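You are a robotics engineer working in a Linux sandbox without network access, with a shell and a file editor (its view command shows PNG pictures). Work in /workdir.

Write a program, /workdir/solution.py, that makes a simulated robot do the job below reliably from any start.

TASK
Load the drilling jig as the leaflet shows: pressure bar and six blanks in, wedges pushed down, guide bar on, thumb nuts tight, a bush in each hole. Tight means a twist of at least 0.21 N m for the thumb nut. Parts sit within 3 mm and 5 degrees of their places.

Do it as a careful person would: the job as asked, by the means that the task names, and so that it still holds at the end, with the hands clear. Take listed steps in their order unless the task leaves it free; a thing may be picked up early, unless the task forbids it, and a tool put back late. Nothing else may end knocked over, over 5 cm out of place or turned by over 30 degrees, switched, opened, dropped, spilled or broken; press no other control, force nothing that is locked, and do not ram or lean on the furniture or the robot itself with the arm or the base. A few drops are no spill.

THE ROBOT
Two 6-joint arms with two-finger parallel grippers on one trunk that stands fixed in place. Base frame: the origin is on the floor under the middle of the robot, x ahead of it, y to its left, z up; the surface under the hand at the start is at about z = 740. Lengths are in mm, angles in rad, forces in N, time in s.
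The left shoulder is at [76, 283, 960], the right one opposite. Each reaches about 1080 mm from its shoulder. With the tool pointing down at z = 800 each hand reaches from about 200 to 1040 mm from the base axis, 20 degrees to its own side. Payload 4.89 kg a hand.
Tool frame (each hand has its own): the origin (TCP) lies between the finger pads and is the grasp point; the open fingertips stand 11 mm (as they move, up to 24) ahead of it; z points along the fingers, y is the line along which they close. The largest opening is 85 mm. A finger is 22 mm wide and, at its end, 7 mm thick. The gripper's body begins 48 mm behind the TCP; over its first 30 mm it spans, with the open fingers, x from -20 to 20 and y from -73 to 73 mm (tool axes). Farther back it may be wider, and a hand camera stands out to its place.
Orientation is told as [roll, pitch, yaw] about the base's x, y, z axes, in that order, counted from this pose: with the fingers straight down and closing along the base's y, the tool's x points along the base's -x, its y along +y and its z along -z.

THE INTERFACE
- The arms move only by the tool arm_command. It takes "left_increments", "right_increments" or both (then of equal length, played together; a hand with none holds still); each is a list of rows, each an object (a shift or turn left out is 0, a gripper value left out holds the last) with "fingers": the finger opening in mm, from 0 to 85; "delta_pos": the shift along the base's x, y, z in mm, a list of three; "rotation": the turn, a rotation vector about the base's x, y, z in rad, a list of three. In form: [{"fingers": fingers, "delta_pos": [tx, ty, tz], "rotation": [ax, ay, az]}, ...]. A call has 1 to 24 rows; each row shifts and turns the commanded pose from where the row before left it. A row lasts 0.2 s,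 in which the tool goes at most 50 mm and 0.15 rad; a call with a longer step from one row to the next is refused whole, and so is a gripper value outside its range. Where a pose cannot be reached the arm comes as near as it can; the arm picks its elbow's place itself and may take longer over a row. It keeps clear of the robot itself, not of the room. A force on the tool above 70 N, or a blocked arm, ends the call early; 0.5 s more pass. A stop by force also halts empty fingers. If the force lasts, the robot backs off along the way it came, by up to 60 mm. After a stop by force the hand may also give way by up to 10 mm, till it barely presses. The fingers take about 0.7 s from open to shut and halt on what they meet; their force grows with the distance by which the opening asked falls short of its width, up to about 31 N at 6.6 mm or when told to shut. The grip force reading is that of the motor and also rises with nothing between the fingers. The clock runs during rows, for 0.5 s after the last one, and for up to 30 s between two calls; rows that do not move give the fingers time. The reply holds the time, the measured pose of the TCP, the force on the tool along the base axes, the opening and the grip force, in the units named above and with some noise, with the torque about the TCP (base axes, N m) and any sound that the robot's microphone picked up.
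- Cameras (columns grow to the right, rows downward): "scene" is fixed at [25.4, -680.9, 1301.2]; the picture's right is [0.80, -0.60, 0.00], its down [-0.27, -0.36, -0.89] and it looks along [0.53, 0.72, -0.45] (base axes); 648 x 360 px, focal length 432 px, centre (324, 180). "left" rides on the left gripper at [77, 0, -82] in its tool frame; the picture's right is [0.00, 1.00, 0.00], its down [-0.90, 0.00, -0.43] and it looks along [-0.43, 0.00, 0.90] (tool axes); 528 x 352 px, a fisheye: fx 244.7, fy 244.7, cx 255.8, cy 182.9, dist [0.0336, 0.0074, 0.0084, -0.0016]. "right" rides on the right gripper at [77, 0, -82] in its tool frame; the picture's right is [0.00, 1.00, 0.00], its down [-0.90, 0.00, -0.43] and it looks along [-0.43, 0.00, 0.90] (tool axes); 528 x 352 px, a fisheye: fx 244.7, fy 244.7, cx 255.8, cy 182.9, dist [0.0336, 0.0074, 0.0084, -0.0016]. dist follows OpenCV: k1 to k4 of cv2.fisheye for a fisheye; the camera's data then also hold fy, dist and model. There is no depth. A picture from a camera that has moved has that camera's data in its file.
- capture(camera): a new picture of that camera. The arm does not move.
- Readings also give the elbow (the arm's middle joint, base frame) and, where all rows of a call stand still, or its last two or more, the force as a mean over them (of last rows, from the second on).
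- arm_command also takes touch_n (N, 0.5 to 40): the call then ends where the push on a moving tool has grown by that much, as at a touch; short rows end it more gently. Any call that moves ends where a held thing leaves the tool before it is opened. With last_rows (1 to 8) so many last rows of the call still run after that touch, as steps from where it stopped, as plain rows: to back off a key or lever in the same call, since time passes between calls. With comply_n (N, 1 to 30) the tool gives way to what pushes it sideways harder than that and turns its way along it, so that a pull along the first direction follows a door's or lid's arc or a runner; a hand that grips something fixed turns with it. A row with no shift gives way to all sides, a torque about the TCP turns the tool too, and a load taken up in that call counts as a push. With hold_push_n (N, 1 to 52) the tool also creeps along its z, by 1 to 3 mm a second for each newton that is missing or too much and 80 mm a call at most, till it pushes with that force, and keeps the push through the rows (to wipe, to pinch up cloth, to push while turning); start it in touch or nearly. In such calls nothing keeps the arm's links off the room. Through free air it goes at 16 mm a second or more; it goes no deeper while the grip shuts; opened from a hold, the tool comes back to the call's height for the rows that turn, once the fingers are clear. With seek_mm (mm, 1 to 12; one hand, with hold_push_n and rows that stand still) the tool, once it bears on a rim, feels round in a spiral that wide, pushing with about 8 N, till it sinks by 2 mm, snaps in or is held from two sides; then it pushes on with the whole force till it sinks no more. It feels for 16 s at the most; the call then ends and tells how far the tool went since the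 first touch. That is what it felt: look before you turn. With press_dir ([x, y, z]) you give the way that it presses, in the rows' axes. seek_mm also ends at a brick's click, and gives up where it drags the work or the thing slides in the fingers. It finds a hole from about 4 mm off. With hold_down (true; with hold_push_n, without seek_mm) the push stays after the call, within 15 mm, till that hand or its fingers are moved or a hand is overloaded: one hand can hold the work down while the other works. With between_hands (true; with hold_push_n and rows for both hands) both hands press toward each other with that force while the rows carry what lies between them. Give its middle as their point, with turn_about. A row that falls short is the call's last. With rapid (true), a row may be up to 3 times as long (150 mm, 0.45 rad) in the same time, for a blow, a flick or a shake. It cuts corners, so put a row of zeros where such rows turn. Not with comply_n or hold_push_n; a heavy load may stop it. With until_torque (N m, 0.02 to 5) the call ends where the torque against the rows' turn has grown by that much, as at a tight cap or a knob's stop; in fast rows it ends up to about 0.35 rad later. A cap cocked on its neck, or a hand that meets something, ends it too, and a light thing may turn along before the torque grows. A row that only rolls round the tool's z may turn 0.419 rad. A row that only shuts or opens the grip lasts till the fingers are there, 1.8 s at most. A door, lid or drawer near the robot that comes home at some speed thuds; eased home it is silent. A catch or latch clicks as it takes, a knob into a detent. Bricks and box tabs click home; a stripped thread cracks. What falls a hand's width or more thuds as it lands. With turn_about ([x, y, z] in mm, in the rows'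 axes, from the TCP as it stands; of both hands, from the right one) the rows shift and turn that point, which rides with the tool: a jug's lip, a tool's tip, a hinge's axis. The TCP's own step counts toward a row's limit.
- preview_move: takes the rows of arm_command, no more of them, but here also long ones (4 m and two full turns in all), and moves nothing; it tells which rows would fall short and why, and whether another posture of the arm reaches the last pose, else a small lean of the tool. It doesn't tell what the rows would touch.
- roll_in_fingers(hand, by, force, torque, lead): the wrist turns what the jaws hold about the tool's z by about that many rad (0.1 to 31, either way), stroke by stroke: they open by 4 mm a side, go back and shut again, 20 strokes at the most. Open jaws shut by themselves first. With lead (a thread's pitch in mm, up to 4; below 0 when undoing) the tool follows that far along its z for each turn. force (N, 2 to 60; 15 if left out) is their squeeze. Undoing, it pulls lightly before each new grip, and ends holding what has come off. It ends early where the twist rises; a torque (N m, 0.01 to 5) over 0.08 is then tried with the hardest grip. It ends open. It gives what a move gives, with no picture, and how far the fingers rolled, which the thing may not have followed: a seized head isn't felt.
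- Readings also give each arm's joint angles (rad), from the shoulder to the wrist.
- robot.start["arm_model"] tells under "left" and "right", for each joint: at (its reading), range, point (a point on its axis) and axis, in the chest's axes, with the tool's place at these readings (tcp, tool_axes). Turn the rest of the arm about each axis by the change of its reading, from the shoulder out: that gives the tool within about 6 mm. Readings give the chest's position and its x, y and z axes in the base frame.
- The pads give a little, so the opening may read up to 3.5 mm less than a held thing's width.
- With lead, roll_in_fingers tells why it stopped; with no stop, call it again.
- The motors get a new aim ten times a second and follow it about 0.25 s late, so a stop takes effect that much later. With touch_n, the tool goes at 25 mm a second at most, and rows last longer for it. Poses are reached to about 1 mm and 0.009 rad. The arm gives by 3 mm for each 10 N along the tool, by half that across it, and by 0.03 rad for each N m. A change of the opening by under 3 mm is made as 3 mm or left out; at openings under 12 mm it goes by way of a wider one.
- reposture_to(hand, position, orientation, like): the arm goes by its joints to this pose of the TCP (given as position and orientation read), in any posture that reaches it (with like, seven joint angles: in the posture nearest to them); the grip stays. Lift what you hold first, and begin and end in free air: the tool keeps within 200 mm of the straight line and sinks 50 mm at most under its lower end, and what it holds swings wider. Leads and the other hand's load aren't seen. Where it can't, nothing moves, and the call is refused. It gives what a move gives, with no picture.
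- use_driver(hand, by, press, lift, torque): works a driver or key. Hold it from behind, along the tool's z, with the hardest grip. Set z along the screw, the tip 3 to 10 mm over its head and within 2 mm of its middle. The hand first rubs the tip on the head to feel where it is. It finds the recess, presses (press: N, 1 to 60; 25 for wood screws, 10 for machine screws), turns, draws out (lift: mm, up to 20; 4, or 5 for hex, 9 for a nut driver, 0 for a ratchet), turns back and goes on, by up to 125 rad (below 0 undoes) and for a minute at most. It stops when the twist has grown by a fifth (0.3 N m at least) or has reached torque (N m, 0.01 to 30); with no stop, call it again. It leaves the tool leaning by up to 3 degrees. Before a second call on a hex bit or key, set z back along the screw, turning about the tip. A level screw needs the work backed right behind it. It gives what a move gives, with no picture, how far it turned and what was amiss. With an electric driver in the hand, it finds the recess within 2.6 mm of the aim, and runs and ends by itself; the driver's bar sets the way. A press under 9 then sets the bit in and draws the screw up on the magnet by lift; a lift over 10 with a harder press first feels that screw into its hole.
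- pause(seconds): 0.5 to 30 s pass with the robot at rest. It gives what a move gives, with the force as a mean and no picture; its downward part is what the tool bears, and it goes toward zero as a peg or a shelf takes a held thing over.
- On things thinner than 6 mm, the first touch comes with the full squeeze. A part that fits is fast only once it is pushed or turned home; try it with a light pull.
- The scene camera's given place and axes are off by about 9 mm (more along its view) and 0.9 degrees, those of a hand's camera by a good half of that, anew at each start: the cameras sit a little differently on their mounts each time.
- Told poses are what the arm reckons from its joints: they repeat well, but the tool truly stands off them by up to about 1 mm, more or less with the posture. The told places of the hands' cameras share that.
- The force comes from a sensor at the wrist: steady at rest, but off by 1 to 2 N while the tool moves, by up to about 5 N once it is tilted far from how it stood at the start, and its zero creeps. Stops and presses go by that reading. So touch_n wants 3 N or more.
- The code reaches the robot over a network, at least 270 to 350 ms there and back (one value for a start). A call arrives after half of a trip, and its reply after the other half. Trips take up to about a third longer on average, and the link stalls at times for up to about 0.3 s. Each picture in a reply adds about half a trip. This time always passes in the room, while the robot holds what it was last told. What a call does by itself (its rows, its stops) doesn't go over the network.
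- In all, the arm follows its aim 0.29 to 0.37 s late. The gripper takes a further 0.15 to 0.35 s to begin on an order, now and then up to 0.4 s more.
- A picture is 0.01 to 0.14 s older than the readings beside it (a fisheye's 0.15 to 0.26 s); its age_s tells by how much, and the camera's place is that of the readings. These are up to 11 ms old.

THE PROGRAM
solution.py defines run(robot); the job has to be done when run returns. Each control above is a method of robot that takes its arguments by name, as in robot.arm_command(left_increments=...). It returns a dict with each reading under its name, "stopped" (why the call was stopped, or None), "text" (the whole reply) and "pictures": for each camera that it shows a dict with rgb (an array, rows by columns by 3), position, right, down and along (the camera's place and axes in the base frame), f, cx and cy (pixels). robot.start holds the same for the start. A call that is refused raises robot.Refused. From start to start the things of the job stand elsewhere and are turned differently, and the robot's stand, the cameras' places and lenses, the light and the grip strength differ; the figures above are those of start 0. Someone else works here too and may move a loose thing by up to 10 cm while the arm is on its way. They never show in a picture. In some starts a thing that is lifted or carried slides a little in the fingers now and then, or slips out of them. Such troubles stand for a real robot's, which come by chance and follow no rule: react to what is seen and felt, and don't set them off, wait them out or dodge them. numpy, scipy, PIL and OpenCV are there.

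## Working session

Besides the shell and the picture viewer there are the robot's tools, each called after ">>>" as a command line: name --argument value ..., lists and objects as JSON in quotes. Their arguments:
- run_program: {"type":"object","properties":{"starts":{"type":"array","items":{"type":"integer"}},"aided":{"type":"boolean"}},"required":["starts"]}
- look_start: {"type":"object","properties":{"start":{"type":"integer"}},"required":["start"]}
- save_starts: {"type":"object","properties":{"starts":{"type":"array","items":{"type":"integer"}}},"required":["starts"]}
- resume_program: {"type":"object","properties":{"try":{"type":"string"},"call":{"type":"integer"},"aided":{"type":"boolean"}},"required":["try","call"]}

Start 0 reads:
time: 0.0
left_position: [635.1, 352.1, 1123.7]
left_orientation: [0.0, 0.0, 0.0]
left_ft_force: [0.0, 0.0, 0.0]
left_torque: [0.0, 0.0, 0.0]
left_grip_width: 85.1
left_gripper_force: 0.1
left_joint angles: [-0.117, 0.169, 0.0, 1.435, 1.604, 1.571, -0.117]
left_elbow: [132.0, 421.0, 1379.0]
right_position: [516.7, -216.9, 1133.2]
right_orientation: [0.0, 0.0, 0.0]
right_ft_force: [0.0, 0.0, 0.0]
right_torque: [0.0, 0.0, 0.0]
right_grip_width: 85.1
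right_gripper_force: 0.0
right_joint angles: [0.147, -0.024, 0.0, 1.62, 1.595, 1.571, 0.148]
right_elbow: [49.1, -415.1, 1385.1]
chest position: [-0.0, 0.1, 960.0]
chest axes: [[1.0, -0.0002, 0.0], [0.0002, 1.0, 0.0], [0.0, 0.0, 1.0]]
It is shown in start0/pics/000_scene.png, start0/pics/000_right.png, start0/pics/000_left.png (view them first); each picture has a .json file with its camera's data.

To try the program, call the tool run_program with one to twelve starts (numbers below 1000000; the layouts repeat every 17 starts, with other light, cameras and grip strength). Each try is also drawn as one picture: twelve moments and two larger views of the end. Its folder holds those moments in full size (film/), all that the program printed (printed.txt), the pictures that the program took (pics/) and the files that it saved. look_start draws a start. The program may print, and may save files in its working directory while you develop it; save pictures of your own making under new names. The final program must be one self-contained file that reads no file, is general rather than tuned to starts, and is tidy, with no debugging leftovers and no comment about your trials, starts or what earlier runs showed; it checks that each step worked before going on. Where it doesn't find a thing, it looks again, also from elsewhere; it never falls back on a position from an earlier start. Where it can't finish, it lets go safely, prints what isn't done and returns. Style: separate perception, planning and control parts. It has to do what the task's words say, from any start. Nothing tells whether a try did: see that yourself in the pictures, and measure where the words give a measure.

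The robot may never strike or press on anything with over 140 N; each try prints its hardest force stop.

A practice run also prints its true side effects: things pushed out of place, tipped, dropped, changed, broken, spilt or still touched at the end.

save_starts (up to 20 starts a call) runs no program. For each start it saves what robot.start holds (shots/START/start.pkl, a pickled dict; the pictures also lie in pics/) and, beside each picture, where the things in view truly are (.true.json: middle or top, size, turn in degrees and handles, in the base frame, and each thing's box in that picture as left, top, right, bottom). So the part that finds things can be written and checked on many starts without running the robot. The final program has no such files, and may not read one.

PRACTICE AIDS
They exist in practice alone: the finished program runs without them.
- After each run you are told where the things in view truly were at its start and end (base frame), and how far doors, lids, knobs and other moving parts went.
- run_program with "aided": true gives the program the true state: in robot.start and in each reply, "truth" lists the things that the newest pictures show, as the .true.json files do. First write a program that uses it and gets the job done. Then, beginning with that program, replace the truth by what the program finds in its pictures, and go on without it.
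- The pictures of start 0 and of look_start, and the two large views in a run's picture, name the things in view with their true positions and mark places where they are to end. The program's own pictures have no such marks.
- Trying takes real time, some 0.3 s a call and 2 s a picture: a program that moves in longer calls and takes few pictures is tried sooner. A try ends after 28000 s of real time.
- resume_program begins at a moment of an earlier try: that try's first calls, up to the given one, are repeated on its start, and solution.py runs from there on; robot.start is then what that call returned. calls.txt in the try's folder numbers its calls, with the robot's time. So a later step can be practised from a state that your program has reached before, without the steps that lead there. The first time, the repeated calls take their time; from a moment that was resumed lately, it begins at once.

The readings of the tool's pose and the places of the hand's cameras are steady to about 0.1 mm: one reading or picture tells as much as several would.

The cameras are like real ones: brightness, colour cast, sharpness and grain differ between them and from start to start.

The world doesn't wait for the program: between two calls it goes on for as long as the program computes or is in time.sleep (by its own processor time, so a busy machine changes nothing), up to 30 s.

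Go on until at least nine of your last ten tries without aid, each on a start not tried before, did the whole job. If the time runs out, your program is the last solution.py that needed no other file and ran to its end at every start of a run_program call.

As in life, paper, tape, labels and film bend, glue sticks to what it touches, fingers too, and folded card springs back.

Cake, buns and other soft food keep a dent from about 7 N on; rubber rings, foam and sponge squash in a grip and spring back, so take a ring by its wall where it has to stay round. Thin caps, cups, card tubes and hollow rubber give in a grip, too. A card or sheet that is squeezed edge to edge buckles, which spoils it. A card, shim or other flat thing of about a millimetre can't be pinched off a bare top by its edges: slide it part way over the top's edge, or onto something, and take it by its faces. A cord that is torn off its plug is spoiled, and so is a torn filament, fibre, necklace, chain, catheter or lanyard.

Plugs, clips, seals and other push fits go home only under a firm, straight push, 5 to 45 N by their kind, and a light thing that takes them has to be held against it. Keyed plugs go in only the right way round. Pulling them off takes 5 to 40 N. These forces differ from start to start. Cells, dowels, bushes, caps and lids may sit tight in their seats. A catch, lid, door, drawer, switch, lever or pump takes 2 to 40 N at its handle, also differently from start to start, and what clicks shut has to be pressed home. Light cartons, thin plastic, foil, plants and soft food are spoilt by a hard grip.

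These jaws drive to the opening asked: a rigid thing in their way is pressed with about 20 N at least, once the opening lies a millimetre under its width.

```bash
cd /workdir; ls -laR . | head -50; for f in start0/pics/*.json; do echo $f; cat $f; echo; done; nproc; free -g; python3 -V
```

```text
.:
total 16
drwxr-xr-x  4 agent agent 4096 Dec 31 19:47 .
drwxr-xr-x 22 root  root  4096 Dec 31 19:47 ..
drwxr-xr-x  2 agent agent 4096 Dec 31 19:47 pics
drwxr-xr-x  3 agent agent 4096 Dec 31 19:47 start0

./pics:
total 8
drwxr-xr-x 2 agent agent 4096 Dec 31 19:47 .
drwxr-xr-x 4 agent agent 4096 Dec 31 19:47 ..

./start0:
total 12
drwxr-xr-x 3 agent agent 4096 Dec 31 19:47 .
drwxr-xr-x 4 agent agent 4096 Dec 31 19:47 ..
drwxr-xr-x 2 agent agent 4096 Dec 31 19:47 pics

./start0/pics:
total 996
drwxr-xr-x 2 agent agent   4096 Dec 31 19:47 .
drwxr-xr-x 3 agent agent   4096 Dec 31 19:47 ..
-rw-r--r-- 1 agent agent    270 Jan  1  1970 000_left.json
-rw-r--r-- 1 agent agent 279367 Jan  1  1970 000_left.png
-rw-r--r-- 1 agent agent    270 Jan  1  1970 000_right.json
-rw-r--r-- 1 agent agent 310346 Jan  1  1970 000_right.png
-rw-r--r-- 1 agent agent    195 Jan  1  1970 000_scene.json
-rw-r--r-- 1 agent agent 404488 Jan  1  1970 000_scene.png
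start0/pics/000_left.json
{"position": [558.6, 352.4, 1205.2], "right": [0.0011, 1.0, -0.0031], "down": [0.9024, 0.0003, 0.4308], "along": [0.4308, -0.0032, -0.9024], "f": 244.7, "cx": 255.8, "cy": 182.9, "fy": 244.7, "dist": [0.0336, 0.0074, 0.0084, -0.0016], "model": "fisheye", "age_s": 0.216}
start0/pics/000_right.json
{"position": [439.9, -217.0, 1214.7], "right": [0.001, 1.0, -0.0023], "down": [0.9026, 0.0001, 0.4304], "along": [0.4304, -0.0025, -0.9026], "f": 244.7, "cx": 255.8, "cy": 182.9, "fy": 244.7, "dist": [0.0336, 0.0074, 0.0084, -0.0016], "model": "fisheye", "age_s": 0.217}
start0/pics/000_scene.json
{"position": [25.4, -680.9, 1301.2], "right": [0.8013, -0.5982, 0.0], "down": [-0.2681, -0.3591, -0.894], "along": [0.5348, 0.7164, -0.4481], "f": 431.5, "cx": 324.0, "cy": 180.0, "age_s": 0.034}
2
               total        used        free      shared  buff/cache   available
Mem:               3           0           3           0           0           3
Swap:              0           0           0
Python 3.13.15
```

View /workdir/start0/pics/000_scene.png

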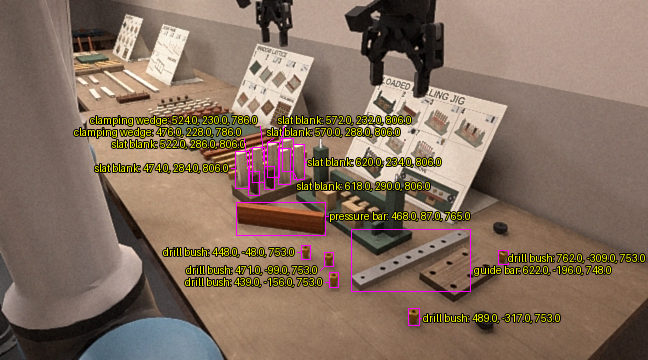

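View /workdir/start0/pics/000_right.png

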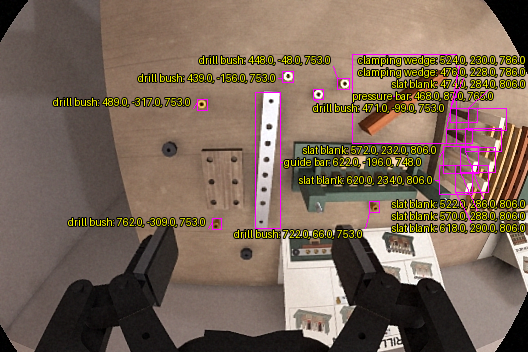

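View /workdir/start0/pics/000_left.png

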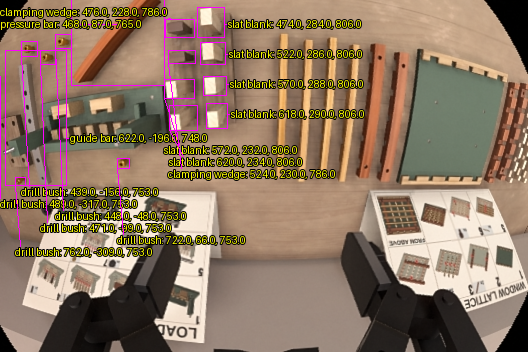

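>>> save_starts --starts '[0,1,2,3,4,5,6,7,8,9,10,11,12,13,14,15,16]'

```text
shots/0: start.pkl, pics/000_scene.true.json, pics/000_right.true.json, pics/000_left.true.json
shots/1: start.pkl, pics/000_scene.true.json, pics/000_right.true.json, pics/000_left.true.json
shots/2: start.pkl, pics/000_scene.true.json, pics/000_right.true.json, pics/000_left.true.json
shots/3: start.pkl, pics/000_scene.true.json, pics/000_right.true.json, pics/000_left.true.json
shots/4: start.pkl, pics/000_scene.true.json, pics/000_right.true.json, pics/000_left.true.json
shots/5: start.pkl, pics/000_scene.true.json, pics/000_right.true.json, pics/000_left.true.json
shots/6: start.pkl, pics/000_scene.true.json, pics/000_right.true.json, pics/000_left.true.json
shots/7: start.pkl, pics/000_scene.true.json, pics/000_right.true.json, pics/000_left.true.json
shots/8: start.pkl, pics/000_scene.true.json, pics/000_right.true.json, pics/000_left.true.json
shots/9: start.pkl, pics/000_scene.true.json, pics/000_right.true.json, pics/000_left.true.json
shots/10: start.pkl, pics/000_scene.true.json, pics/000_right.true.json, pics/000_left.true.json
shots/11: start.pkl, pics/000_scene.true.json, pics/000_right.true.json, pics/000_left.true.json
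shots/12: start.pkl, pics/000_scene.true.json, pics/000_right.true.json, pics/000_left.true.json
shots/13: start.pkl, pics/000_scene.true.json, pics/000_right.true.json, pics/000_left.true.json
shots/14: start.pkl, pics/000_scene.true.json, pics/000_right.true.json, pics/000_left.true.json
shots/15: start.pkl, pics/000_scene.true.json, pics/000_right.true.json, pics/000_left.true.json
shots/16: start.pkl, pics/000_scene.true.json, pics/000_right.true.json, pics/000_left.true.json
```

```bash
cd /workdir; ls -R shots/0; cat shots/0/pics/000_right.true.json; echo; python3 -c "
import pickle
s=pickle.load(open('shots/0/start.pkl','rb'))
for k,v in s.items():
    if k=='pictures':
        for c,p in v.items(): print(c,{a:(b if a!='rgb' else b.shape) for a,b in p.items()})
    else: print(k,':',v)
"; pip list 2>/dev/null
```

```text
shots/0:
pics
start.pkl

shots/0/pics:
000_left.json
000_left.png
000_left.true.json
000_right.json
000_right.png
000_right.true.json
000_scene.json
000_scene.png
000_scene.true.json
{"time_s": 0.0, "things": [{"name": "pressure bar", "centre": [468.0, 87.0, 765.0], "size": [215.0, 18.0, 50.0], "yaw": 129.0, "tilt": 0, "foot_top_z": [740.0, 790.0], "box": [352, 54, 456, 143]}, {"name": "guide bar", "centre": [622.0, -196.0, 748.0], "size": [304.0, 30.0, 16.0], "yaw": -4.0, "tilt": 0, "foot_top_z": [740.0, 756.0], "box": [255, 92, 280, 228]}, {"name": "slat blank", "centre": [474.0, 284.0, 806.0], "size": [15.0, 23.0, 120.0], "yaw": -88.0, "tilt": 0, "foot_top_z": [746.0, 866.0], "box": [468, 108, 506, 130]}, {"name": "slat blank", "centre": [522.0, 286.0, 806.0], "size": [15.0, 23.0, 120.0], "yaw": -88.0, "tilt": 0, "foot_top_z": [746.0, 866.0], "box": [465, 128, 501, 151]}, {"name": "slat blank", "centre": [570.0, 288.0, 806.0], "size": [15.0,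 23.0, 120.0], "yaw": -88.0, "tilt": 0, "foot_top_z": [746.0, 866.0], "box": [460, 147, 495, 172]}, {"name": "slat blank", "centre": [618.0, 290.0, 806.0], "size": [15.0, 23.0, 120.0], "yaw": -88.0, "tilt": 0, "foot_top_z": [746.0, 866.0], "box": [455, 165, 488, 192]}, {"name": "slat blank", "centre": [572.0, 232.0, 806.0], "size": [15.0, 23.0, 120.0], "yaw": -88.0, "tilt": 0, "foot_top_z": [746.0, 866.0], "box": [443, 146, 478, 173]}, {"name": "slat blank", "centre": [620.0, 234.0, 806.0], "size": [15.0, 23.0, 120.0], "yaw": -88.0, "tilt": 0, "foot_top_z": [746.0, 866.0], "box": [439, 165, 472, 194]}, {"name": "clamping wedge", "centre": [476.0, 228.0, 786.0], "size": [25.0, 16.0, 80.0], "yaw": -88.0, "tilt": 0, "foot_top_z": [746.0, 826.0], "box": [450, 108, 477, 122]}, {"name": "clamping wedge", "centre": [524.0, 230.0, 786.0], "size": [25.0, 16.0, 80.0], "yaw": -88.0, "tilt": 0, "foot_top_z": [746.0, 826.0], "box": [446, 129, 472, 143]}, {"name": "drill bush", "centre": [439.0, -156.0, 753.0], "size": [18.0, 18.0, 26.0], "yaw": 138.0, "tilt": 0, "foot_top_z": [740.0, 766.0], "box": [282, 71, 293, 82]}, {"name": "drill bush", "centre": [489.0, -317.0, 753.0], "size": [18.0, 18.0, 26.0], "yaw": -161.0, "tilt": 0, "foot_top_z": [740.0, 766.0], "box": [197, 99, 207, 110]}, {"name": "drill bush", "centre": [448.0, -48.0, 753.0], "size": [18.0, 18.0, 26.0], "yaw": -61.0, "tilt": 0, "foot_top_z": [740.0, 766.0], "box": [337, 78, 349, 89]}, {"name": "drill bush", "centre": [471.0, -99.0, 753.0], "size": [18.0, 18.0, 26.0], "yaw": -25.0, "tilt": 0, "foot_top_z": [740.0, 766.0], "box": [313, 89, 323, 99]}, {"name": "drill bush", "centre": [722.0, 66.0, 753.0], "size": [18.0, 18.0, 26.0], "yaw": -86.0, "tilt": 0, "foot_top_z": [740.0, 766.0], "box": [369, 201, 379, 212]}, {"name":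 "drill bush", "centre": [762.0, -309.0, 753.0], "size": [18.0, 18.0, 26.0], "yaw": -112.0, "tilt": 0, "foot_top_z": [740.0, 766.0], "box": [212, 218, 221, 229]}]}
stopped : None
text : time: 0.0
left_position: [635.1, 352.1, 1123.7]
left_orientation: [0.0, 0.0, 0.0]
left_ft_force: [0.0, 0.0, 0.0]
left_torque: [0.0, 0.0, 0.0]
left_grip_width: 85.1
left_gripper_force: 0.1
left_joint angles: [-0.117, 0.169, 0.0, 1.435, 1.604, 1.571, -0.117]
left_elbow: [132.0, 421.0, 1379.0]
right_position: [516.7, -216.9, 1133.2]
right_orientation: [0.0, 0.0, 0.0]
right_ft_force: [0.0, 0.0, 0.0]
right_torque: [0.0, 0.0, 0.0]
right_grip_width: 85.1
right_gripper_force: 0.0
right_joint angles: [0.147, -0.024, 0.0, 1.62, 1.595, 1.571, 0.148]
right_elbow: [49.1, -415.1, 1385.1]
chest position: [-0.0, 0.1, 960.0]
chest axes: [[1.0, -0.0002, 0.0], [0.0002, 1.0, 0.0], [0.0, 0.0, 1.0]]
time : 0.0
left_position : [635.1, 352.1, 1123.7]
left_orientation : [0.0, 0.0, 0.0]
left_ft_force : [0.0, 0.0, 0.0]
left_torque : [0.0, 0.0, 0.0]
left_grip_width : 85.1
left_gripper_force : 0.1
left_joint angles : [-0.117, 0.169, 0.0, 1.435, 1.604, 1.571, -0.117]
left_elbow : [132.0, 421.0, 1379.0]
right_position : [516.7, -216.9, 1133.2]
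right_orientation : [0.0, 0.0, 0.0]
right_ft_force : [0.0, 0.0, 0.0]
right_torque : [0.0, 0.0, 0.0]
right_grip_width : 85.1
right_gripper_force : 0.0
right_joint angles : [0.147, -0.024, 0.0, 1.62, 1.595, 1.571, 0.148]
right_elbow : [49.1, -415.1, 1385.1]
chest position : [-0.0, 0.1, 960.0]
chest axes : [[1.0, -0.0002, 0.0], [0.0002, 1.0, 0.0], [0.0, 0.0, 1.0]]
scene {'position': array([  25.4, -680.9, 1301.2]), 'right': array([ 0.8013, -0.5982,  0.    ]), 'down': array([-0.2681, -0.3591, -0.894 ]), 'along': array([ 0.5348,  0.7164, -0.4481]), 'f': 431.5, 'cx': 324.0, 'cy': 180.0, 'age_s': 0.034, 'rgb': (360, 648, 3)}
right {'position': array([ 439.9, -217. , 1214.7]), 'right': array([ 0.001 ,  1.    , -0.0023]), 'down': array([9.026e-01, 1.000e-04, 4.304e-01]), 'along': array([ 0.4304, -0.0025, -0.9026]), 'f': 244.7, 'cx': 255.8, 'cy': 182.9, 'fy': 244.7, 'dist': array([ 0.0336,  0.0074,  0.0084, -0.0016]), 'model': 'fisheye', 'age_s': 0.217, 'rgb': (352, 528, 3)}
left {'position': array([ 558.6,  352.4, 1205.2]), 'right': array([ 0.0011,  1.    , -0.0031]), 'down': array([9.024e-01, 3.000e-04, 4.308e-01]), 'along': array([ 0.4308, -0.0032, -0.9024]), 'f': 244.7, 'cx': 255.8, 'cy': 182.9, 'fy': 244.7, 'dist': array([ 0.0336,  0.0074,  0.0084, -0.0016]), 'model': 'fisheye', 'age_s': 0.216, 'rgb': (352, 528, 3)}
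arm_model : {'left': {'at': [-0.11676, 0.16947, 0.0, 1.43484, 1.60448, 1.57027, -0.11694], 'range': [[-2.96706, 2.96706], [-1.65806, 1.95477], [0.0, 0.0], [0.03491, 2.86234], [-1.15192, 4.76475], [-2.96706, 2.96706], [-3.05433, 3.05433]], 'point': [[60.0, 420.0, 0.0], [76.1, 282.9, 0.0], [76.1, 282.9, 0.0], [132.0, 421.4, 418.9], [521.1, 467.0, 405.7], [535.9, 340.9, 405.7], [635.3, 352.5, 305.8]], 'axis': [[0.0, 0.0, -1.0], [-0.1164, 0.9932, 0.0], [0.0, 0.0, 0.0], [-0.1164, 0.9932, 0.0], [0.1164, -0.9932, 0.0], [0.9932, 0.1164, 0.0], [-0.0001, 0.0006, 1.0]], 'slides': [False, False, False, False, False, False, False], 'tcp': [635.3, 352.4, 163.7], 'tool_axes': [[-1.0, 0.0002, -0.0001], [0.0002, 1.0, -0.0006], [0.0001, -0.0006, -1.0]]}, 'right': {'at': [0.14731, -0.02391, 0.0, 1.61949, 1.59558, 1.57045, 0.14748], 'range': [[-2.96706, 2.96706], [-1.65806, 1.95477], [0.0, 0.0], [0.03491, 2.86234], [-1.15192, 4.76475], [-2.96706, 2.96706], [-3.05433, 3.05433]], 'point': [[60.0, -420.0, 0.0], [39.7, -283.5, 0.0], [39.7, -283.5, 0.0], [49.0, -414.6, 424.9], [436.6, -357.0, 415.1], [418.0, -231.4, 415.1], [516.9, -216.7, 315.1]], 'axis': [[0.0, 0.0, 1.0], [-0.1468, 0.9892, 0.0], [0.0, 0.0, 0.0], [-0.1468, 0.9892, 0.0], [0.1468, -0.9892, 0.0], [-0.9892, -0.1468, 0.0001], [-0.0001, 0.0003, -1.0]], 'slides': [False, False, False, False, False, False, False], 'tcp': [516.8, -216.7, 173.1], 'tool_axes': [[-1.0, 0.0002, 0.0001], [0.0002, 1.0, 0.0003], [-0.0001, 0.0003, -1.0]]}}
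```

```bash
cd /workdir; python3 -c "
import importlib.metadata as m
for d in m.distributions(): print(d.metadata['Name'], d.version)
"; python3 - <<'E'
import json,glob
for s in range(17):
    th={}
    for c in ['scene','right','left']:
        for t in json.load(open(f'shots/{s}/pics/000_{c}.true.json'))['things']:
            th[(t['name'],tuple(t['centre']))]=t
    print('start',s)
    for k in sorted(th): 
        t=th[k]; print('   ',t['name'],t['centre'],t['size'],t['yaw'],t['tilt'], {a:b for a,b in t.items() if a not in('name','centre','size','yaw','tilt','box','foot_top_z')} or '')
E
```

```text
opencv-python-headless 4.12.0.88
PyOpenGL 3.1.10
scipy 1.16.1
pillow 12.3.0
fsspec 2024.12.0
numpy 2.3.5
absl-py 2.2.2
glfw 2.10.0
mujoco 3.10.0
etils 1.12.0
typing_extensions 4.15.0
importlib_resources 6.4.4
zipp 3.21.0
start 0
    clamping wedge [476.0, 228.0, 786.0] [25.0, 16.0, 80.0] -88.0 0 
    clamping wedge [524.0, 230.0, 786.0] [25.0, 16.0, 80.0] -88.0 0 
    drill bush [439.0, -156.0, 753.0] [18.0, 18.0, 26.0] 138.0 0 
    drill bush [448.0, -48.0, 753.0] [18.0, 18.0, 26.0] -61.0 0 
    drill bush [471.0, -99.0, 753.0] [18.0, 18.0, 26.0] -25.0 0 
    drill bush [489.0, -317.0, 753.0] [18.0, 18.0, 26.0] -161.0 0 
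    drill bush [722.0, 66.0, 753.0] [18.0, 18.0, 26.0] -86.0 0 
    drill bush [762.0, -309.0, 753.0] [18.0, 18.0, 26.0] -112.0 0 
    guide bar [622.0, -196.0, 748.0] [304.0, 30.0, 16.0] -4.0 0 
    pressure bar [468.0, 87.0, 765.0] [215.0, 18.0, 50.0] 129.0 0 
    slat blank [474.0, 284.0, 806.0] [15.0, 23.0, 120.0] -88.0 0 
    slat blank [522.0, 286.0, 806.0] [15.0, 23.0, 120.0] -88.0 0 
    slat blank [570.0, 288.0, 806.0] [15.0, 23.0, 120.0] -88.0 0 
    slat blank [572.0, 232.0, 806.0] [15.0, 23.0, 120.0] -88.0 0 
    slat blank [618.0, 290.0, 806.0] [15.0, 23.0, 120.0] -88.0 0 
    slat blank [620.0, 234.0, 806.0] [15.0, 23.0, 120.0] -88.0 0 
start 1
    clamping wedge [526.0, 176.0, 786.0] [25.0, 16.0, 80.0] -70.0 0 
    clamping wedge [571.0, 193.0, 786.0] [25.0, 16.0, 80.0] -70.0 0 
    drill bush [494.0, -315.0, 753.0] [18.0, 18.0, 26.0] 61.0 0 
    drill bush [546.0, -333.0, 753.0] [18.0, 18.0, 26.0] -94.0 0 
    drill bush [604.0, -229.0, 753.0] [18.0, 18.0, 26.0] -17.0 0 
    drill bush [803.0, -253.0, 748.0] [18.0, 18.0, 26.0] -116.0 77 
    drill bush [823.0, -454.0, 753.0] [18.0, 18.0, 26.0] -144.0 0 
    drill bush [839.0, 41.0, 753.0] [18.0, 18.0, 26.0] -21.0 0 
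    guide bar [509.0, -52.0, 748.0] [304.0, 30.0, 16.0] 99.0 0 
    pressure bar [596.0, -21.0, 765.0] [215.0, 18.0, 50.0] -91.0 0 
    slat blank [507.0, 229.0, 806.0] [15.0, 23.0, 120.0] -70.0 0 
    slat blank [552.0, 246.0, 806.0] [15.0, 23.0, 120.0] -70.0 0 
    slat blank [597.0, 262.0, 806.0] [15.0, 23.0, 120.0] -70.0 0 
    slat blank [616.0, 210.0, 806.0] [15.0, 23.0, 120.0] -70.0 0 
    slat blank [642.0, 279.0, 806.0] [15.0, 23.0, 120.0] -70.0 0 
    slat blank [661.0, 227.0, 806.0] [15.0, 23.0, 120.0] -70.0 0 
start 2
    clamping wedge [563.0, 71.0, 786.0] [25.0, 16.0, 80.0] -61.0 0 
    clamping wedge [605.0, 94.0, 786.0] [25.0, 16.0, 80.0] -61.0 0 
    drill bush [420.0, -360.0, 753.0] [18.0, 18.0, 26.0] 153.0 0 
    drill bush [518.0, -218.0, 753.0] [18.0, 18.0, 26.0] 158.0 0 
    drill bush [550.0, -463.0, 753.0] [18.0, 18.0, 26.0] 161.0 0 
    drill bush [564.0, -392.0, 753.0] [18.0, 18.0, 26.0] 63.0 0 
    drill bush [806.0, -524.0, 753.0] [18.0, 18.0, 26.0] 44.0 0 
    drill bush [846.0, -206.0, 753.0] [18.0, 18.0, 26.0] 27.0 0 
    guide bar [628.0, -287.0, 748.0] [304.0, 30.0, 16.0] 178.0 0 
    pressure bar [542.0, -80.0, 765.0] [215.0, 18.0, 50.0] 41.0 0 
    slat blank [536.0, 120.0, 806.0] [15.0, 23.0, 120.0] -61.0 0 
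    slat blank [578.0, 143.0, 806.0] [15.0, 23.0, 120.0] -61.0 0 
    slat blank [620.0, 167.0, 806.0] [15.0, 23.0, 120.0] -61.0 0 
    slat blank [647.0, 118.0, 806.0] [15.0, 23.0, 120.0] -61.0 0 
    slat blank [661.0, 190.0, 806.0] [15.0, 23.0, 120.0] -61.0 0 
    slat blank [689.0, 141.0, 806.0] [15.0, 23.0, 120.0] -61.0 0 
start 3
    clamping wedge [461.0, 179.0, 786.0] [25.0, 16.0, 80.0] -68.0 0 
    clamping wedge [506.0, 197.0, 786.0] [25.0, 16.0, 80.0] -68.0 0 
    drill bush [385.0, -202.0, 753.0] [18.0, 18.0, 26.0] -1.0 0 
    drill bush [428.0, -86.0, 753.0] [18.0, 18.0, 26.0] -123.0 0 
    drill bush [446.0, -310.0, 753.0] [18.0, 18.0, 26.0] -7.0 0 
    drill bush [550.0, -333.0, 753.0] [18.0, 18.0, 26.0] 105.0 0 
    drill bush [769.0, -147.0, 753.0] [18.0, 18.0, 26.0] -76.0 0 
    drill bush [894.0, -354.0, 753.0] [18.0, 18.0, 26.0] 4.0 0 
    guide bar [623.0, -198.0, 748.0] [304.0, 30.0, 16.0] -1.0 0 
    pressure bar [473.0, -11.0, 765.0] [215.0, 18.0, 50.0] -89.0 0 
    slat blank [440.0, 230.0, 806.0] [15.0, 23.0, 120.0] -68.0 0 
    slat blank [485.0, 249.0, 806.0] [15.0, 23.0, 120.0] -68.0 0 
    slat blank [529.0, 267.0, 806.0] [15.0, 23.0, 120.0] -68.0 0 
    slat blank [550.0, 215.0, 806.0] [15.0, 23.0, 120.0] -68.0 0 
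    slat blank [573.0, 285.0, 806.0] [15.0, 23.0, 120.0] -68.0 0 
    slat blank [595.0, 233.0, 806.0] [15.0, 23.0, 120.0] -68.0 0 
start 4
    clamping wedge [435.0, 205.0, 786.0] [25.0, 16.0, 80.0] -85.0 0 
    clamping wedge [482.0, 209.0, 786.0] [25.0, 16.0, 80.0] -85.0 0 
    drill bush [343.0, -254.0, 753.0] [18.0, 18.0, 26.0] -73.0 0 
    drill bush [570.0, -404.0, 753.0] [18.0, 18.0, 26.0] 79.0 0 
    drill bush [716.0, -22.0, 753.0] [18.0, 18.0, 26.0] 136.0 0 
    drill bush [733.0, -149.0, 753.0] [18.0, 18.0, 26.0] 138.0 0 
    drill bush [776.0, -189.0, 753.0] [18.0, 18.0, 26.0] 153.0 0 
    drill bush [888.0, -325.0, 753.0] [18.0, 18.0, 26.0] -24.0 0 
    guide bar [628.0, -240.0, 748.0] [304.0, 30.0, 16.0] 0.0 0 
    pressure bar [437.0, -106.0, 765.0] [215.0, 18.0, 50.0] 178.0 0 
    slat blank [430.0, 261.0, 806.0] [15.0, 23.0, 120.0] -85.0 0 
    slat blank [478.0, 264.0, 806.0] [15.0, 23.0, 120.0] -85.0 0 
    slat blank [526.0, 268.0, 806.0] [15.0, 23.0, 120.0] -85.0 0 
    slat blank [530.0, 213.0, 806.0] [15.0, 23.0, 120.0] -85.0 0 
    slat blank [574.0, 272.0, 806.0] [15.0, 23.0, 120.0] -85.0 0 
    slat blank [578.0, 216.0, 806.0] [15.0, 23.0, 120.0] -85.0 0 
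start 5
    clamping wedge [599.0, 239.0, 786.0] [25.0, 16.0, 80.0] -117.0 0 
    clamping wedge [642.0, 217.0, 786.0] [25.0, 16.0, 80.0] -117.0 0 
    drill bush [459.0, -234.0, 753.0] [18.0, 18.0, 26.0] 174.0 0 
    drill bush [567.0, -125.0, 753.0] [18.0, 18.0, 26.0] 55.0 0 
    drill bush [671.0, -413.0, 753.0] [18.0, 18.0, 26.0] -92.0 0 
    drill bush [786.0, 65.0, 753.0] [18.0, 18.0, 26.0] -56.0 0 
    drill bush [807.0, -91.0, 753.0] [18.0, 18.0, 26.0] 173.0 0 
    guide bar [672.0, -249.0, 748.0] [304.0, 30.0, 16.0] 2.0 0 
    pressure bar [409.0, -104.0, 765.0] [215.0, 18.0, 50.0] 174.0 0 
    slat blank [625.0, 289.0, 806.0] [15.0, 23.0, 120.0] -117.0 0 
    slat blank [668.0, 267.0, 806.0] [15.0, 23.0, 120.0] -117.0 0 
    slat blank [685.0, 195.0, 806.0] [15.0, 23.0, 120.0] -117.0 0 
    slat blank [710.0, 245.0, 806.0] [15.0, 23.0, 120.0] -117.0 0 
    slat blank [727.0, 173.0, 806.0] [15.0, 23.0, 120.0] -117.0 0 
    slat blank [753.0, 223.0, 806.0] [15.0, 23.0, 120.0] -117.0 0 
    thumb nut [487.0, 33.0, 750.0] [32.0, 32.0, 20.0] -7.0 0 
start 6
    clamping wedge [600.0, 172.0, 786.0] [25.0, 16.0, 80.0] -72.0 0 
    clamping wedge [645.0, 187.0, 786.0] [25.0, 16.0, 80.0] -72.0 0 
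    drill bush [382.0, -177.0, 753.0] [18.0, 18.0, 26.0] 178.0 0 
    drill bush [539.0, -289.0, 753.0] [18.0, 18.0, 26.0] 147.0 0 
    drill bush [593.0, -307.0, 753.0] [18.0, 18.0, 26.0] 96.0 0 
    drill bush [661.0, -466.0, 753.0] [18.0, 18.0, 26.0] -134.0 0 
    drill bush [789.0, -148.0, 753.0] [18.0, 18.0, 26.0] 160.0 0 
    drill bush [795.0, -28.0, 753.0] [18.0, 18.0, 26.0] 62.0 0 
    guide bar [671.0, -231.0, 748.0] [304.0, 30.0, 16.0] -2.0 0 
    pressure bar [592.0, -36.0, 765.0] [215.0, 18.0, 50.0] -100.0 0 
    slat blank [582.0, 225.0, 806.0] [15.0, 23.0, 120.0] -72.0 0 
    slat blank [628.0, 240.0, 806.0] [15.0, 23.0, 120.0] -72.0 0 
    slat blank [673.0, 255.0, 806.0] [15.0, 23.0, 120.0] -72.0 0 
    slat blank [691.0, 202.0, 806.0] [15.0, 23.0, 120.0] -72.0 0 
    slat blank [719.0, 270.0, 806.0] [15.0, 23.0, 120.0] -72.0 0 
    slat blank [736.0, 217.0, 806.0] [15.0, 23.0, 120.0] -72.0 0 
start 7
    clamping wedge [519.0, 212.0, 786.0] [25.0, 16.0, 80.0] -81.0 0 
    clamping wedge [567.0, 219.0, 786.0] [25.0, 16.0, 80.0] -81.0 0 
    drill bush [506.0, -344.0, 753.0] [18.0, 18.0, 26.0] 173.0 0 
    drill bush [579.0, -324.0, 753.0] [18.0, 18.0, 26.0] -145.0 0 
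    drill bush [600.0, -381.0, 753.0] [18.0, 18.0, 26.0] 55.0 0 
    drill bush [765.0, 5.0, 753.0] [18.0, 18.0, 26.0] 144.0 0 
    drill bush [802.0, -45.0, 753.0] [18.0, 18.0, 26.0] -95.0 0 
    drill bush [867.0, -306.0, 753.0] [18.0, 18.0, 26.0] -142.0 0 
    guide bar [623.0, -232.0, 748.0] [304.0, 30.0, 16.0] -11.0 0 
    pressure bar [464.0, 7.0, 765.0] [215.0, 18.0, 50.0] -168.0 0 
    slat blank [511.0, 267.0, 806.0] [15.0, 23.0, 120.0] -81.0 0 
    slat blank [558.0, 275.0, 806.0] [15.0, 23.0, 120.0] -81.0 0 
    slat blank [605.0, 282.0, 806.0] [15.0, 23.0, 120.0] -81.0 0 
    slat blank [614.0, 227.0, 806.0] [15.0, 23.0, 120.0] -81.0 0 
    slat blank [653.0, 289.0, 806.0] [15.0, 23.0, 120.0] -81.0 0 
    slat blank [661.0, 234.0, 806.0] [15.0, 23.0, 120.0] -81.0 0 
start 8
    clamping wedge [457.0, 290.0, 786.0] [25.0, 16.0, 80.0] -109.0 0 
    clamping wedge [502.0, 274.0, 786.0] [25.0, 16.0, 80.0] -109.0 0 
    drill bush [369.0, -288.0, 753.0] [18.0, 18.0, 26.0] 119.0 0 
    drill bush [396.0, -50.0, 753.0] [18.0, 18.0, 26.0] 44.0 0 
    drill bush [481.0, -397.0, 753.0] [18.0, 18.0, 26.0] 8.0 0 
    drill bush [528.0, -93.0, 753.0] [18.0, 18.0, 26.0] -49.0 0 
    drill bush [552.0, -36.0, 748.0] [18.0, 18.0, 26.0] 82.0 77 
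    drill bush [626.0, -383.0, 753.0] [18.0, 18.0, 26.0] 105.0 0 
    guide bar [608.0, -205.0, 748.0] [304.0, 30.0, 16.0] 0.0 0 
    pressure bar [493.0, 74.0, 765.0] [215.0, 18.0, 50.0] -84.0 0 
    slat blank [475.0, 343.0, 806.0] [15.0, 23.0, 120.0] -109.0 0 
    slat blank [521.0, 327.0, 806.0] [15.0, 23.0, 120.0] -109.0 0 
    slat blank [547.0, 258.0, 806.0] [15.0, 23.0, 120.0] -109.0 0 
    slat blank [566.0, 311.0, 806.0] [15.0, 23.0, 120.0] -109.0 0 
    slat blank [592.0, 242.0, 806.0] [15.0, 23.0, 120.0] -109.0 0 
    slat blank [611.0, 295.0, 806.0] [15.0, 23.0, 120.0] -109.0 0 
start 9
    clamping wedge [600.0, 169.0, 786.0] [25.0, 16.0, 80.0] -87.0 0 
    clamping wedge [647.0, 171.0, 786.0] [25.0, 16.0, 80.0] -87.0 0 
    drill bush [430.0, -374.0, 753.0] [18.0, 18.0, 26.0] 40.0 0 
    drill bush [463.0, -453.0, 753.0] [18.0, 18.0, 26.0] 29.0 0 
    drill bush [481.0, -377.0, 753.0] [18.0, 18.0, 26.0] -81.0 0 
    drill bush [521.0, -237.0, 753.0] [18.0, 18.0, 26.0] -27.0 0 
    drill bush [718.0, -113.0, 753.0] [18.0, 18.0, 26.0] -117.0 0 
    drill bush [751.0, -72.0, 753.0] [18.0, 18.0, 26.0] 170.0 0 
    guide bar [373.0, -162.0, 748.0] [304.0, 30.0, 16.0] -67.0 0 
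    pressure bar [485.0, 97.0, 765.0] [215.0, 18.0, 50.0] 7.0 0 
    slat blank [597.0, 225.0, 806.0] [15.0, 23.0, 120.0] -87.0 0 
    slat blank [645.0, 227.0, 806.0] [15.0, 23.0, 120.0] -87.0 0 
    slat blank [693.0, 229.0, 806.0] [15.0, 23.0, 120.0] -87.0 0 
    slat blank [695.0, 173.0, 806.0] [15.0, 23.0, 120.0] -87.0 0 
    slat blank [741.0, 231.0, 806.0] [15.0, 23.0, 120.0] -87.0 0 
    slat blank [743.0, 175.0, 806.0] [15.0, 23.0, 120.0] -87.0 0 
start 10
    clamping wedge [491.0, 237.0, 786.0] [25.0, 16.0, 80.0] -91.0 0 
    clamping wedge [539.0, 235.0, 786.0] [25.0, 16.0, 80.0] -91.0 0 
    drill bush [645.0, -188.0, 753.0] [18.0, 18.0, 26.0] -32.0 0 
    drill bush [697.0, -85.0, 748.0] [18.0, 18.0, 26.0] 85.0 77 
    drill bush [708.0, 29.0, 753.0] [18.0, 18.0, 26.0] -37.0 0 
    drill bush [718.0, -187.0, 753.0] [18.0, 18.0, 26.0] -160.0 0 
    drill bush [810.0, -335.0, 753.0] [18.0, 18.0, 26.0] -68.0 0 
    drill bush [815.0, -162.0, 753.0] [18.0, 18.0, 26.0] 162.0 0 
    guide bar [463.0, -41.0, 748.0] [304.0, 30.0, 16.0] -88.0 0 
    pressure bar [537.0, 10.0, 765.0] [215.0, 18.0, 50.0] -90.0 0 
    slat blank [493.0, 293.0, 806.0] [15.0, 23.0, 120.0] -91.0 0 
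    slat blank [541.0, 291.0, 806.0] [15.0, 23.0, 120.0] -91.0 0 
    slat blank [587.0, 234.0, 806.0] [15.0, 23.0, 120.0] -91.0 0 
    slat blank [589.0, 290.0, 806.0] [15.0, 23.0, 120.0] -91.0 0 
    slat blank [635.0, 233.0, 806.0] [15.0, 23.0, 120.0] -91.0 0 
    slat blank [637.0, 289.0, 806.0] [15.0, 23.0, 120.0] -91.0 0 
start 11
    clamping wedge [630.0, 231.0, 786.0] [25.0, 16.0, 80.0] -79.0 0 
    clamping wedge [677.0, 240.0, 786.0] [25.0, 16.0, 80.0] -79.0 0 
    drill bush [403.0, -172.0, 753.0] [18.0, 18.0, 26.0] -19.0 0 
    drill bush [445.0, -267.0, 753.0] [18.0, 18.0, 26.0] 5.0 0 
    drill bush [477.0, -90.0, 753.0] [18.0, 18.0, 26.0] -61.0 0 
    drill bush [535.0, -302.0, 753.0] [18.0, 18.0, 26.0] 131.0 0 
    drill bush [569.0, -434.0, 753.0] [18.0, 18.0, 26.0] 49.0 0 
    drill bush [809.0, -127.0, 753.0] [18.0, 18.0, 26.0] 29.0 0 
    guide bar [678.0, -190.0, 748.0] [304.0, 30.0, 16.0] 0.0 0 
    pressure bar [452.0, 140.0, 765.0] [215.0, 18.0, 50.0] -70.0 0 
    slat blank [619.0, 286.0, 806.0] [15.0, 23.0, 120.0] -79.0 0 
    slat blank [666.0, 295.0, 806.0] [15.0, 23.0, 120.0] -79.0 0 
    slat blank [713.0, 304.0, 806.0] [15.0, 23.0, 120.0] -79.0 0 
    slat blank [724.0, 249.0, 806.0] [15.0, 23.0, 120.0] -79.0 0 
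    slat blank [761.0, 313.0, 806.0] [15.0, 23.0, 120.0] -79.0 0 
    slat blank [771.0, 258.0, 806.0] [15.0, 23.0, 120.0] -79.0 0 
start 12
    clamping wedge [546.0, 234.0, 786.0] [25.0, 16.0, 80.0] -95.0 0 
    clamping wedge [594.0, 230.0, 786.0] [25.0, 16.0, 80.0] -95.0 0 
    drill bush [467.0, -69.0, 753.0] [18.0, 18.0, 26.0] 57.0 0 
    drill bush [503.0, -312.0, 753.0] [18.0, 18.0, 26.0] 86.0 0 
    drill bush [721.0, -241.0, 753.0] [18.0, 18.0, 26.0] 63.0 0 
    drill bush [775.0, -115.0, 753.0] [18.0, 18.0, 26.0] 72.0 0 
    drill bush [788.0, -213.0, 753.0] [18.0, 18.0, 26.0] 35.0 0 
    drill bush [820.0, -101.0, 753.0] [18.0, 18.0, 26.0] -1.0 0 
    guide bar [457.0, -221.0, 748.0] [304.0, 30.0, 16.0] 0.0 0 
    pressure bar [452.0, 56.0, 765.0] [215.0, 18.0, 50.0] -123.0 0 
    slat blank [551.0, 290.0, 806.0] [15.0, 23.0, 120.0] -95.0 0 
    slat blank [599.0, 286.0, 806.0] [15.0, 23.0, 120.0] -95.0 0 
    slat blank [642.0, 226.0, 806.0] [15.0, 23.0, 120.0] -95.0 0 
    slat blank [646.0, 282.0, 806.0] [15.0, 23.0, 120.0] -95.0 0 
    slat blank [690.0, 222.0, 806.0] [15.0, 23.0, 120.0] -95.0 0 
    slat blank [694.0, 278.0, 806.0] [15.0, 23.0, 120.0] -95.0 0 
start 13
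    clamping wedge [508.0, 253.0, 786.0] [25.0, 16.0, 80.0] -76.0 0 
    clamping wedge [554.0, 264.0, 786.0] [25.0, 16.0, 80.0] -76.0 0 
    drill bush [537.0, -395.0, 753.0] [18.0, 18.0, 26.0] 170.0 0 
    drill bush [553.0, -68.0, 753.0] [18.0, 18.0, 26.0] -169.0 0 
    drill bush [762.0, -105.0, 753.0] [18.0, 18.0, 26.0] -25.0 0 
    drill bush [779.0, -34.0, 753.0] [18.0, 18.0, 26.0] 0.0 0 
    drill bush [883.0, -324.0, 753.0] [18.0, 18.0, 26.0] 121.0 0 
    drill bush [935.0, -235.0, 753.0] [18.0, 18.0, 26.0] 8.0 0 
    guide bar [678.0, -190.0, 748.0] [304.0, 30.0, 16.0] 0.0 0 
    pressure bar [465.0, -122.0, 765.0] [215.0, 18.0, 50.0] 4.0 0 
    slat blank [494.0, 307.0, 806.0] [15.0, 23.0, 120.0] -76.0 0 
    slat blank [541.0, 318.0, 806.0] [15.0, 23.0, 120.0] -76.0 0 
    slat blank [588.0, 330.0, 806.0] [15.0, 23.0, 120.0] -76.0 0 
    slat blank [601.0, 275.0, 806.0] [15.0, 23.0, 120.0] -76.0 0 
    slat blank [634.0, 341.0, 806.0] [15.0, 23.0, 120.0] -76.0 0 
    slat blank [648.0, 287.0, 806.0] [15.0, 23.0, 120.0] -76.0 0 
start 14
    clamping wedge [421.0, 161.0, 786.0] [25.0, 16.0, 80.0] -84.0 0 
    clamping wedge [469.0, 166.0, 786.0] [25.0, 16.0, 80.0] -84.0 0 
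    drill bush [409.0, -174.0, 753.0] [18.0, 18.0, 26.0] 179.0 0 
    drill bush [535.0, -136.0, 753.0] [18.0, 18.0, 26.0] -3.0 0 
    drill bush [547.0, -396.0, 753.0] [18.0, 18.0, 26.0] 19.0 0 
    drill bush [748.0, -111.0, 753.0] [18.0, 18.0, 26.0] 92.0 0 
    drill bush [772.0, -426.0, 753.0] [18.0, 18.0, 26.0] -46.0 0 
    drill bush [838.0, -299.0, 753.0] [18.0, 18.0, 26.0] -2.0 0 
    guide bar [626.0, -246.0, 748.0] [304.0, 30.0, 16.0] 4.0 0 
    pressure bar [488.0, 12.0, 765.0] [215.0, 18.0, 50.0] 130.0 0 
    slat blank [415.0, 217.0, 806.0] [15.0, 23.0, 120.0] -84.0 0 
    slat blank [463.0, 222.0, 806.0] [15.0, 23.0, 120.0] -84.0 0 
    slat blank [511.0, 227.0, 806.0] [15.0, 23.0, 120.0] -84.0 0 
    slat blank [517.0, 172.0, 806.0] [15.0, 23.0, 120.0] -84.0 0 
    slat blank [559.0, 232.0, 806.0] [15.0, 23.0, 120.0] -84.0 0 
    slat blank [565.0, 177.0, 806.0] [15.0, 23.0, 120.0] -84.0 0 
start 15
    clamping wedge [627.0, 283.0, 786.0] [25.0, 16.0, 80.0] -108.0 0 
    clamping wedge [672.0, 268.0, 786.0] [25.0, 16.0, 80.0] -108.0 0 
    drill bush [456.0, -348.0, 753.0] [18.0, 18.0, 26.0] 82.0 0 
    drill bush [538.0, -242.0, 753.0] [18.0, 18.0, 26.0] -172.0 0 
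    drill bush [574.0, -271.0, 753.0] [18.0, 18.0, 26.0] -2.0 0 
    drill bush [739.0, -209.0, 753.0] [18.0, 18.0, 26.0] -14.0 0 
    drill bush [781.0, 31.0, 753.0] [18.0, 18.0, 26.0] 169.0 0 
    drill bush [811.0, -89.0, 753.0] [18.0, 18.0, 26.0] 160.0 0 
    guide bar [442.0, -24.0, 748.0] [304.0, 30.0, 16.0] -91.0 0 
    pressure bar [557.0, 49.0, 765.0] [215.0, 18.0, 50.0] -77.0 0 
    slat blank [644.0, 337.0, 806.0] [15.0, 23.0, 120.0] -108.0 0 
    slat blank [690.0, 322.0, 806.0] [15.0, 23.0, 120.0] -108.0 0 
    slat blank [718.0, 253.0, 806.0] [15.0, 23.0, 120.0] -108.0 0 
    slat blank [735.0, 307.0, 806.0] [15.0, 23.0, 120.0] -108.0 0 
    slat blank [763.0, 239.0, 806.0] [15.0, 23.0, 120.0] -108.0 0 
    slat blank [781.0, 292.0, 806.0] [15.0, 23.0, 120.0] -108.0 0 
start 16
    clamping wedge [511.0, 279.0, 786.0] [25.0, 16.0, 80.0] -81.0 0 
    clamping wedge [559.0, 287.0, 786.0] [25.0, 16.0, 80.0] -81.0 0 
    drill bush [406.0, -44.0, 753.0] [18.0, 18.0, 26.0] 160.0 0 
    drill bush [542.0, -240.0, 753.0] [18.0, 18.0, 26.0] -57.0 0 
    drill bush [578.0, -360.0, 753.0] [18.0, 18.0, 26.0] 112.0 0 
    drill bush [600.0, -323.0, 753.0] [18.0, 18.0, 26.0] 177.0 0 
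    drill bush [758.0, -304.0, 753.0] [18.0, 18.0, 26.0] -21.0 0 
    drill bush [763.0, 71.0, 753.0] [18.0, 18.0, 26.0] -116.0 0 
    guide bar [619.0, -150.0, 748.0] [304.0, 30.0, 16.0] 2.0 0 
    pressure bar [405.0, 61.0, 765.0] [215.0, 18.0, 50.0] 8.0 0 
    slat blank [503.0, 335.0, 806.0] [15.0, 23.0, 120.0] -81.0 0 
    slat blank [550.0, 342.0, 806.0] [15.0, 23.0, 120.0] -81.0 0 
    slat blank [597.0, 350.0, 806.0] [15.0, 23.0, 120.0] -81.0 0 
    slat blank [606.0, 294.0, 806.0] [15.0, 23.0, 120.0] -81.0 0 
    slat blank [645.0, 357.0, 806.0] [15.0, 23.0, 120.0] -81.0 0 
    slat blank [654.0, 302.0, 806.0] [15.0, 23.0, 120.0] -81.0 0 
```

```bash
cd /workdir; mkdir -p v; python3 - <<'E'
import pickle,cv2,numpy as np
for c in ['scene','right','left']:
    ims=[pickle.load(open(f'shots/{s}/start.pkl','rb'))['pictures'][c]['rgb'] for s in range(17)]
    for k in range(3):
        sub=ims[k*6:k*6+6]
        while len(sub)<6: sub.append(np.zeros_like(ims[0]))
        im=np.vstack([np.hstack(sub[:3]),np.hstack(sub[3:])])
        cv2.imwrite(f'v/{c}{k}.png',im[...,::-1])
im=pickle.load(open(f'shots/0/start.pkl','rb'))['pictures']['scene']['rgb']
cv2.imwrite('v/a.png',cv2.resize(im[60:340,200:560,::-1],None,fx=4,fy=4,interpolation=cv2.INTER_CUBIC))
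E
```

```text
(no output)
```

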